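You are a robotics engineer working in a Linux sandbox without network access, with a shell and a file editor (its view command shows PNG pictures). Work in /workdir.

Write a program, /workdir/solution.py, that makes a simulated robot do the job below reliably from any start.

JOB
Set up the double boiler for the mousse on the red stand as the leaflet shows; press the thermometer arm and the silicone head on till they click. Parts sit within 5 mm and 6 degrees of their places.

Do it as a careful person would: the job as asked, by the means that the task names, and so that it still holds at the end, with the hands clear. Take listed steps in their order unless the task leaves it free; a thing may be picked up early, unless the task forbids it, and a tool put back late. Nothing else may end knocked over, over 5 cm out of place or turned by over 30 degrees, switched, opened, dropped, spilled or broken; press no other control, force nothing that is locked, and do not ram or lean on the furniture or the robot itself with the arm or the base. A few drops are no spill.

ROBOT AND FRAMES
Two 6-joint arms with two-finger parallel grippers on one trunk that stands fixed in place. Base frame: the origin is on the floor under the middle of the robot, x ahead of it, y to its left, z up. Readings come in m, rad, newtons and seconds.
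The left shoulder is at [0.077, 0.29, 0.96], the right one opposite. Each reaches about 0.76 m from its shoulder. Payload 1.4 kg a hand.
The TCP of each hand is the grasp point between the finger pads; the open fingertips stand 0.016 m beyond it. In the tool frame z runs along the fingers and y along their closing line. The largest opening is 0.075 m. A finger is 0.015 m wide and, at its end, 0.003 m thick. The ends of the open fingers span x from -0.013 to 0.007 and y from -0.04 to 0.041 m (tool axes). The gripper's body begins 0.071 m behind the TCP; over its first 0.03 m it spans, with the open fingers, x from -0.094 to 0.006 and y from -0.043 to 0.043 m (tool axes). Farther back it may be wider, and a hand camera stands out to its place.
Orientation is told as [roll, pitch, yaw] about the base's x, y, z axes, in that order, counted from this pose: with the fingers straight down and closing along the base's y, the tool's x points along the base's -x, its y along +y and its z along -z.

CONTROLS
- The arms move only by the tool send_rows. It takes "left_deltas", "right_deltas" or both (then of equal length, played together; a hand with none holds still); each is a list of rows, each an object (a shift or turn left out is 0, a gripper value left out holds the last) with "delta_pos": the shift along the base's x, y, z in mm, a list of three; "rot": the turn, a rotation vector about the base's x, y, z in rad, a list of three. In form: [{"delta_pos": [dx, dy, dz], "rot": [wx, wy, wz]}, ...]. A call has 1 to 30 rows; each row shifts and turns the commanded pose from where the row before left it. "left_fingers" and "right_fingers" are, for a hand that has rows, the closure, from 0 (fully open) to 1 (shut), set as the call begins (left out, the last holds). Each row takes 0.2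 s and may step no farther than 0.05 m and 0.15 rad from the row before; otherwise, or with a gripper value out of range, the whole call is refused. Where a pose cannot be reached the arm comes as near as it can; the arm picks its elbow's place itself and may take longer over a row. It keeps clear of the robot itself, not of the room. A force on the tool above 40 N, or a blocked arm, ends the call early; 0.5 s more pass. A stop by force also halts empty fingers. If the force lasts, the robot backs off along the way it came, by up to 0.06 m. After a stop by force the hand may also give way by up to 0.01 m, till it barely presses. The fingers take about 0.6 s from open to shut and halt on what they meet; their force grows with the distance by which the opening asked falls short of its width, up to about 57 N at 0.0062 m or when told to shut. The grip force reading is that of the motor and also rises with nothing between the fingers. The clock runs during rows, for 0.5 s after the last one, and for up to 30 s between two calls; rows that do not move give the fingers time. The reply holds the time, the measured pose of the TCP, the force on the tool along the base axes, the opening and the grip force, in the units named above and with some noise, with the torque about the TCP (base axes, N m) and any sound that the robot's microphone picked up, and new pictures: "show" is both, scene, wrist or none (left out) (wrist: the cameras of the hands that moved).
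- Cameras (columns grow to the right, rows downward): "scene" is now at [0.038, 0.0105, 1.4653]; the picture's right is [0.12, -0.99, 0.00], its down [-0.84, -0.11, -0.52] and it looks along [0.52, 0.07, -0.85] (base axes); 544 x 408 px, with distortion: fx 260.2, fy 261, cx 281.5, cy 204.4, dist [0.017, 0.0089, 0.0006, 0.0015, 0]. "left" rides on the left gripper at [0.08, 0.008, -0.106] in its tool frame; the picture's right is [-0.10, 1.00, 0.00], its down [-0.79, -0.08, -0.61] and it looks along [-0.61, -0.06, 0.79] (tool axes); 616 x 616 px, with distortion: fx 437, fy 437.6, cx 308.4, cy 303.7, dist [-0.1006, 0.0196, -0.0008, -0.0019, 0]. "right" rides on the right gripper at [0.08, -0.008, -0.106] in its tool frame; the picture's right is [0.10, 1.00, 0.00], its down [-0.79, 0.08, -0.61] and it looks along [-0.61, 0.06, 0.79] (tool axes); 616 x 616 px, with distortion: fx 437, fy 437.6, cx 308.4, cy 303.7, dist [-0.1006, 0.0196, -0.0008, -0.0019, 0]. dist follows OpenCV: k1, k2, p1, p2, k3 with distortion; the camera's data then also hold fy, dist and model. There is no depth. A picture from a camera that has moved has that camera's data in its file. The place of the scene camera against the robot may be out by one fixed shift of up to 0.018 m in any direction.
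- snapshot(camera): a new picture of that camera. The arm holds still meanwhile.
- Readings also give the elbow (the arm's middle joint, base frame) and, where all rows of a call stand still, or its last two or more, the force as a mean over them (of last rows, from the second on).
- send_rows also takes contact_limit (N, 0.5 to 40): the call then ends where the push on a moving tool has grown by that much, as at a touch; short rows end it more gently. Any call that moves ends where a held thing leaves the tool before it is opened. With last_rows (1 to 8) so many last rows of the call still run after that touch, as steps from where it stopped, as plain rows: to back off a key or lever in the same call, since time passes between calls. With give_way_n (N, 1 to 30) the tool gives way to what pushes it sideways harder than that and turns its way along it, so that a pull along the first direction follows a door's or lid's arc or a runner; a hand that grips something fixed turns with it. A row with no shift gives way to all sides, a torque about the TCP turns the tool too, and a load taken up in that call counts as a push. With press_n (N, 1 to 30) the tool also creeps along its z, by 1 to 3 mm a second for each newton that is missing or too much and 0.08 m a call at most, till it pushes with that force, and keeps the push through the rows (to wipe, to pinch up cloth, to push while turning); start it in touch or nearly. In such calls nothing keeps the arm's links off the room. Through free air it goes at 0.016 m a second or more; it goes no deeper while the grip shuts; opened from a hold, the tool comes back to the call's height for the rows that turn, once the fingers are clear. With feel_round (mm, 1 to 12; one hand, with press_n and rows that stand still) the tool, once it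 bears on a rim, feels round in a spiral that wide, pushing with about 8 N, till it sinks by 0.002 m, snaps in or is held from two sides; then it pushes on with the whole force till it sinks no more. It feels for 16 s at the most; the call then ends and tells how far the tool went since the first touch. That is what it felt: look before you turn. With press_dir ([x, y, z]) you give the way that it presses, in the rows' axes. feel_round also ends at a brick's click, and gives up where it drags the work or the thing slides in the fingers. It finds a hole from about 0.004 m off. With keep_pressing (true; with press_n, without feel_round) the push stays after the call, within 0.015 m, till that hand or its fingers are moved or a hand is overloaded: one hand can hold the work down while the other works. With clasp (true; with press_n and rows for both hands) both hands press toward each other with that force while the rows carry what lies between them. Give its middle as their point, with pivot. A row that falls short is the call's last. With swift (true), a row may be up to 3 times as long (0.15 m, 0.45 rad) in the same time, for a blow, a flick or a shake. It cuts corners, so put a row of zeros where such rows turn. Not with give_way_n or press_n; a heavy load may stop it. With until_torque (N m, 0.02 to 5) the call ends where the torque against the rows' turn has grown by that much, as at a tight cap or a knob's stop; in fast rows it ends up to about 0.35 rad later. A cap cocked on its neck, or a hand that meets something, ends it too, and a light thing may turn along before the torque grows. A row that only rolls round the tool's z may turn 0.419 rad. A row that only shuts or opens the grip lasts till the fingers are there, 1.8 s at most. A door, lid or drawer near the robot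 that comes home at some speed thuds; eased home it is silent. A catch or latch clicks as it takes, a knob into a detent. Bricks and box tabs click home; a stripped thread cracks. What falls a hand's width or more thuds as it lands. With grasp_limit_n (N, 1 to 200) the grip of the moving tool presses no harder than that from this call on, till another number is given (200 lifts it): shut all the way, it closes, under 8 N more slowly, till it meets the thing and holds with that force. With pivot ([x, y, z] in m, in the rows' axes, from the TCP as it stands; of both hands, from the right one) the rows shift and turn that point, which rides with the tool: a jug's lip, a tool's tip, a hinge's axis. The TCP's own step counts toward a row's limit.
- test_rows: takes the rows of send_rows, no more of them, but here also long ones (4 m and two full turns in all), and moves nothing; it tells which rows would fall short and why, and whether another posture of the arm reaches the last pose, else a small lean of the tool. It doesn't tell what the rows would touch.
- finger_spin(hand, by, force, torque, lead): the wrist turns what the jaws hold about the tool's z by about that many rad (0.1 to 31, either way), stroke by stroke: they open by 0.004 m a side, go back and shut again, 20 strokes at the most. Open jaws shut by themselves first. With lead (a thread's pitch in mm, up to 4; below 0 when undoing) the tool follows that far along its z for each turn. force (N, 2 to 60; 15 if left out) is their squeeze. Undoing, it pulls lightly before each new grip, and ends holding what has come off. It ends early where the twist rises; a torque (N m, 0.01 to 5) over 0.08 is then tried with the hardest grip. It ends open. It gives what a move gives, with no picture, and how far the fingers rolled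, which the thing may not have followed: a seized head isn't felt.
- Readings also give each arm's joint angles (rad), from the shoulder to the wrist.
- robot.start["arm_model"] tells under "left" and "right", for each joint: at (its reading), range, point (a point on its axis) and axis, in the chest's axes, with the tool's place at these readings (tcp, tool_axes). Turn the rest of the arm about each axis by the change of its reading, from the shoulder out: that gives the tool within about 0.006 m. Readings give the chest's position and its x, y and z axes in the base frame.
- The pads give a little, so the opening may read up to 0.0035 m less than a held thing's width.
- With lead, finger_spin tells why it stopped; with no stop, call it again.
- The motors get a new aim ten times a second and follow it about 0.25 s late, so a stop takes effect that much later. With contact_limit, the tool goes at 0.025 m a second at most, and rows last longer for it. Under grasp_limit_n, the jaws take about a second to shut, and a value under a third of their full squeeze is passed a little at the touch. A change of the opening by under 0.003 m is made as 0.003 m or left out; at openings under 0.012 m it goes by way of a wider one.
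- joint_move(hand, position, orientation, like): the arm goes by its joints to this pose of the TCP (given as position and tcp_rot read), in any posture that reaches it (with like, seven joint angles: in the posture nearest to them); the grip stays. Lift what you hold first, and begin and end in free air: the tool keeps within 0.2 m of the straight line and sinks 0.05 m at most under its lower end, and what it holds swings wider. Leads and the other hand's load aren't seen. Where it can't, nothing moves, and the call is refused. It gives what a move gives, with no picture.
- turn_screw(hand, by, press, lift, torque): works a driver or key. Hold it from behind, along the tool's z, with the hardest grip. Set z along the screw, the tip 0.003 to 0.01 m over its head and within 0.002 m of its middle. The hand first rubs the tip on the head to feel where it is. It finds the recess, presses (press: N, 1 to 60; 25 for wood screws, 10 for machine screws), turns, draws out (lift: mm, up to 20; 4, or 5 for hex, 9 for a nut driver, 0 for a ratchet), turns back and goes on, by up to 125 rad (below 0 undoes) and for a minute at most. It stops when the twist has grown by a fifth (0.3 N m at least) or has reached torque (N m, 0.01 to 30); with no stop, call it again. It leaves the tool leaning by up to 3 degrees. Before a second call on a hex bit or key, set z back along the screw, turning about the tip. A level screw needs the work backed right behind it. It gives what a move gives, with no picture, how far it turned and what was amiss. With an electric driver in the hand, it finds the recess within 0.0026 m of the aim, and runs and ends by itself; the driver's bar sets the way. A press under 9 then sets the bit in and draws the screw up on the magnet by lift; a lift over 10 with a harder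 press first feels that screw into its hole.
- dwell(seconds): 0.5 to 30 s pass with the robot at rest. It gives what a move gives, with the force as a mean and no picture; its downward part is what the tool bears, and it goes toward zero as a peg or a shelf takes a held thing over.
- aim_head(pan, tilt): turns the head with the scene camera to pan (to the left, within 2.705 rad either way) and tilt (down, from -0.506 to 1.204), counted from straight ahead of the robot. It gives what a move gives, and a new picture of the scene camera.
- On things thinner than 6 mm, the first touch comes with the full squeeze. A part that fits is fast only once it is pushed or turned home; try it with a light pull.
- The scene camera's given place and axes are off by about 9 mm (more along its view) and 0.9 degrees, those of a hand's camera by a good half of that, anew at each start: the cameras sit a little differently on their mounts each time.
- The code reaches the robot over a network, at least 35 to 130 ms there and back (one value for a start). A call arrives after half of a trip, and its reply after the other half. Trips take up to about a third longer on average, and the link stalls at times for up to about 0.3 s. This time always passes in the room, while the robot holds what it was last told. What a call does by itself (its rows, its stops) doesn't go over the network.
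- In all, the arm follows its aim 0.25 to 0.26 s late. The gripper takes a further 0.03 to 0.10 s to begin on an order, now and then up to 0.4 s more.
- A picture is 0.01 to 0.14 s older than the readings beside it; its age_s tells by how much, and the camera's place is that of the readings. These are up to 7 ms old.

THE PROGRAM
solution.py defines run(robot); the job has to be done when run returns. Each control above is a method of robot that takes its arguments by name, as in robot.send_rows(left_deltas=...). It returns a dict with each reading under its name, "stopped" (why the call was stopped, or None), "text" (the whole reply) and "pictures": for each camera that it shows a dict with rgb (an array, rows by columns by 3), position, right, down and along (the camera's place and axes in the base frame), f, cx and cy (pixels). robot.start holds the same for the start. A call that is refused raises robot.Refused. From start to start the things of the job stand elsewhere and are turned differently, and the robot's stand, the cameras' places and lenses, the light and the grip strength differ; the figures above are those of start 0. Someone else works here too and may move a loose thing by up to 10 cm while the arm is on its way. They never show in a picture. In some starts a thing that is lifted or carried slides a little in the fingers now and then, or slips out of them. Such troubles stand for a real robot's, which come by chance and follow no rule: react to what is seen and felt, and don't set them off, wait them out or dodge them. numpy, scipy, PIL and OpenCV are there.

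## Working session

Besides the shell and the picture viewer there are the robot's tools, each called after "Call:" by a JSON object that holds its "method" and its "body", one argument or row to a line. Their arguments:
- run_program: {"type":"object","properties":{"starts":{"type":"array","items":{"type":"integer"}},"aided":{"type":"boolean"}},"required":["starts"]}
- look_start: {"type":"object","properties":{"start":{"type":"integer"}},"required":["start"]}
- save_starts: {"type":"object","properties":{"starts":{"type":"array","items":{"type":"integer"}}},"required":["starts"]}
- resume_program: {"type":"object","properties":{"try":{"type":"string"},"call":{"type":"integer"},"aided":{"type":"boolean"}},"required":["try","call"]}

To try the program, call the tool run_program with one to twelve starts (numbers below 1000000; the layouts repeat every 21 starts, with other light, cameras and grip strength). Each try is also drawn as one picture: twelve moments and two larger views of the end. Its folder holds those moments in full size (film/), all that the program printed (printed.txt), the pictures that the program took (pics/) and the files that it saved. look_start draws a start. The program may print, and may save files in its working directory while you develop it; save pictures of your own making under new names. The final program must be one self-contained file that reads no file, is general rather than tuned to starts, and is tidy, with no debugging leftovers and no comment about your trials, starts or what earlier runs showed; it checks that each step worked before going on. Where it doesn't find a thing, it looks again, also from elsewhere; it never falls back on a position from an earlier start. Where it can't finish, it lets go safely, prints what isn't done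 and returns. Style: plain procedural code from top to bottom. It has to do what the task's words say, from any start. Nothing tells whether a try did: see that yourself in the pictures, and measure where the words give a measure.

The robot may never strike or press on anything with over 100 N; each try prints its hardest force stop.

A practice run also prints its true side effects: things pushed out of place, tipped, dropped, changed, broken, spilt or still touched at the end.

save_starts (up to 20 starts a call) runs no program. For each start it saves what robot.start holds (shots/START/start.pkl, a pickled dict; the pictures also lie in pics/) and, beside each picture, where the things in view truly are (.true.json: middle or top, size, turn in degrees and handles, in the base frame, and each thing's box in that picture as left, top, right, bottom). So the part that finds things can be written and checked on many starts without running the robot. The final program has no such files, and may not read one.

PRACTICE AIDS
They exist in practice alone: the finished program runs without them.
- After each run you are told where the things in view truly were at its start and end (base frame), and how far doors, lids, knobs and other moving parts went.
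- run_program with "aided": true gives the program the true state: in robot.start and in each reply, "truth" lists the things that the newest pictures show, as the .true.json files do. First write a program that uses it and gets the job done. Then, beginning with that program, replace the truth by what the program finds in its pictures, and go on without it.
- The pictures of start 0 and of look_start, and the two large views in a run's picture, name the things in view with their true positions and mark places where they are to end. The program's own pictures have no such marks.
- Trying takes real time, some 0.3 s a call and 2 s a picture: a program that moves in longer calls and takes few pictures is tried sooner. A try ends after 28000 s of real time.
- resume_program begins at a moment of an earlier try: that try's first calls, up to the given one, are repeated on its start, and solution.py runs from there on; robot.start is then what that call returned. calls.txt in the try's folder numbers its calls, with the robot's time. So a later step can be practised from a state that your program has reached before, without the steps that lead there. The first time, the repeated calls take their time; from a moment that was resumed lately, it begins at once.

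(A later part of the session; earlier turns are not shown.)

View /tmp/ends44.png

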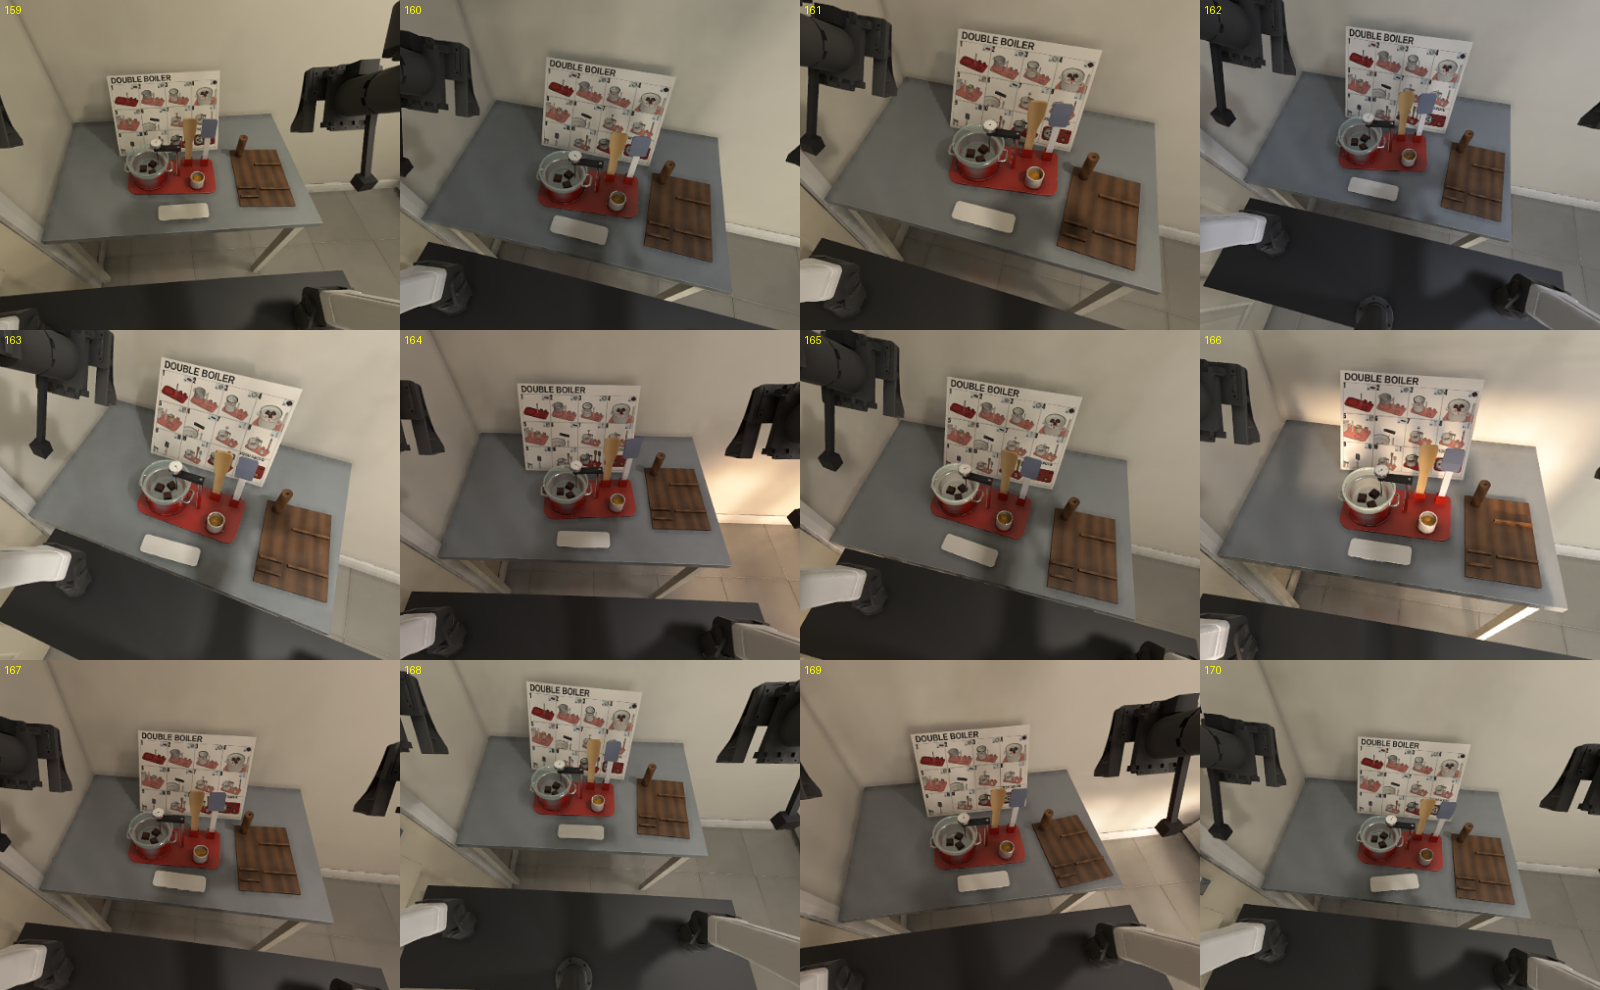

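View /workdir/runs/044_start170/film.png

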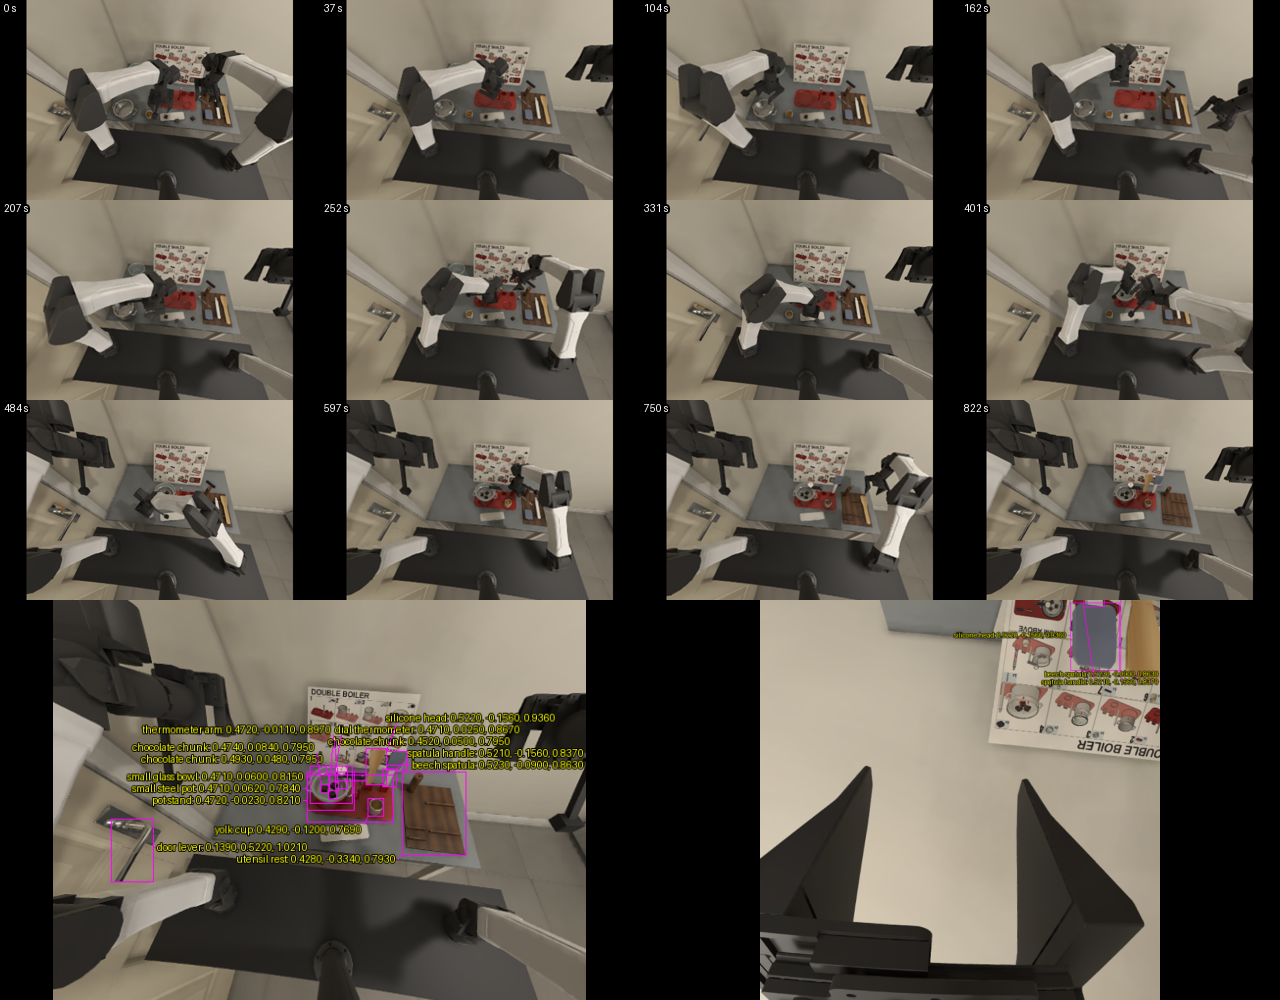

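```bash
cd /workdir && for s in $(seq 159 170); do echo "== $s"; cat runs/044_start$s/printed.txt; done; grep -nE "truth|open\(|pickle|imwrite|\.save\(|np\.load" solution.py | head; python3 -m py_compile solution.py && echo compiles; head -40 solution.py
```

```text
== 159
the pot is not where it was
The double boiler is set up.
== 160
the cup is not where it was
The double boiler is set up.
== 161
the bowl slipped out of the fingers
The double boiler is set up.
== 162
The double boiler is set up.
== 163
The double boiler is set up.
== 164
The double boiler is set up.
== 165
the thermometer slipped out of the fingers
The double boiler is set up.
== 166
The double boiler is set up.
== 167
The double boiler is set up.
== 168
the fingers did not get hold of the silicone head
The double boiler is set up.
== 169
the fingers did not get hold of the chunk 1
The double boiler is set up.
== 170
The double boiler is set up.
compiles
"""Sets up the double boiler on the red stand as the leaflet shows.

The outlines of the known parts are fitted to the pictures. One Kalman filter keeps the
places of all things together with the errors of the arms and cameras. Each part is picked
up, seen again in the fingers, brought over its place, put in and checked.
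Frames are 4 x 4 matrices in metres; shapes are written in millimetres.
"""
from contextlib import suppress
from functools import lru_cache
from itertools import permutations
from types import SimpleNamespace

import cv2
import numpy as np
from scipy.sparse.csgraph import dijkstra
from scipy.spatial import ConvexHull
from scipy.spatial.transform import Rotation

X, Y, UP = np.eye(3)
TABLE = 0.74
SIDE = {"left": 1.0, "right": -1.0}
OTHER = {"left": "right", "right": "left"}

# The arm: link lengths, joint ranges, stiffness (N m / rad) and the lead that overcomes friction (rad).
UPPER_ARM, WRIST = 0.264, 0.074
FOREARM = np.array([-0.06, 0, 0.245])
TOOL = np.array([0.044, 0, 0.1663])
LOWEST = np.array([-1.3, -0.7, 0.42, -1.48, 0.1, -2.0])
HIGHEST = np.array([1.5, 1.95, 2.7, 1.49, 3.04, 2.0])
LINK_MASS = np.array([1.47, 0.98, 0.47, 0.40, 0.75])
STIFFNESS = np.array([80.0, 80, 80, 10, 10, 10])
FRICTION = np.array([5, 20, 16, 16, 10, 11]) / 1000
STRETCH = np.array([0, 1, -2, 1, 0, 0]) / np.sqrt(6)
MOST_BIAS = np.array([12, 25, 30, 40, 35, 30]) / 1000
OPEN = 0.075
FINGERTIP = 0.012 * UP
TIP_CORNERS = np.array([[0.005, 0, 0.016], [-0.005, 0, 0.016]])
HOLDER = np.array([0.1045, 0.0677, 0.013])

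# Sections of a finger: z, front x, back x, inner y, outer y (mm, y from the pad).
```

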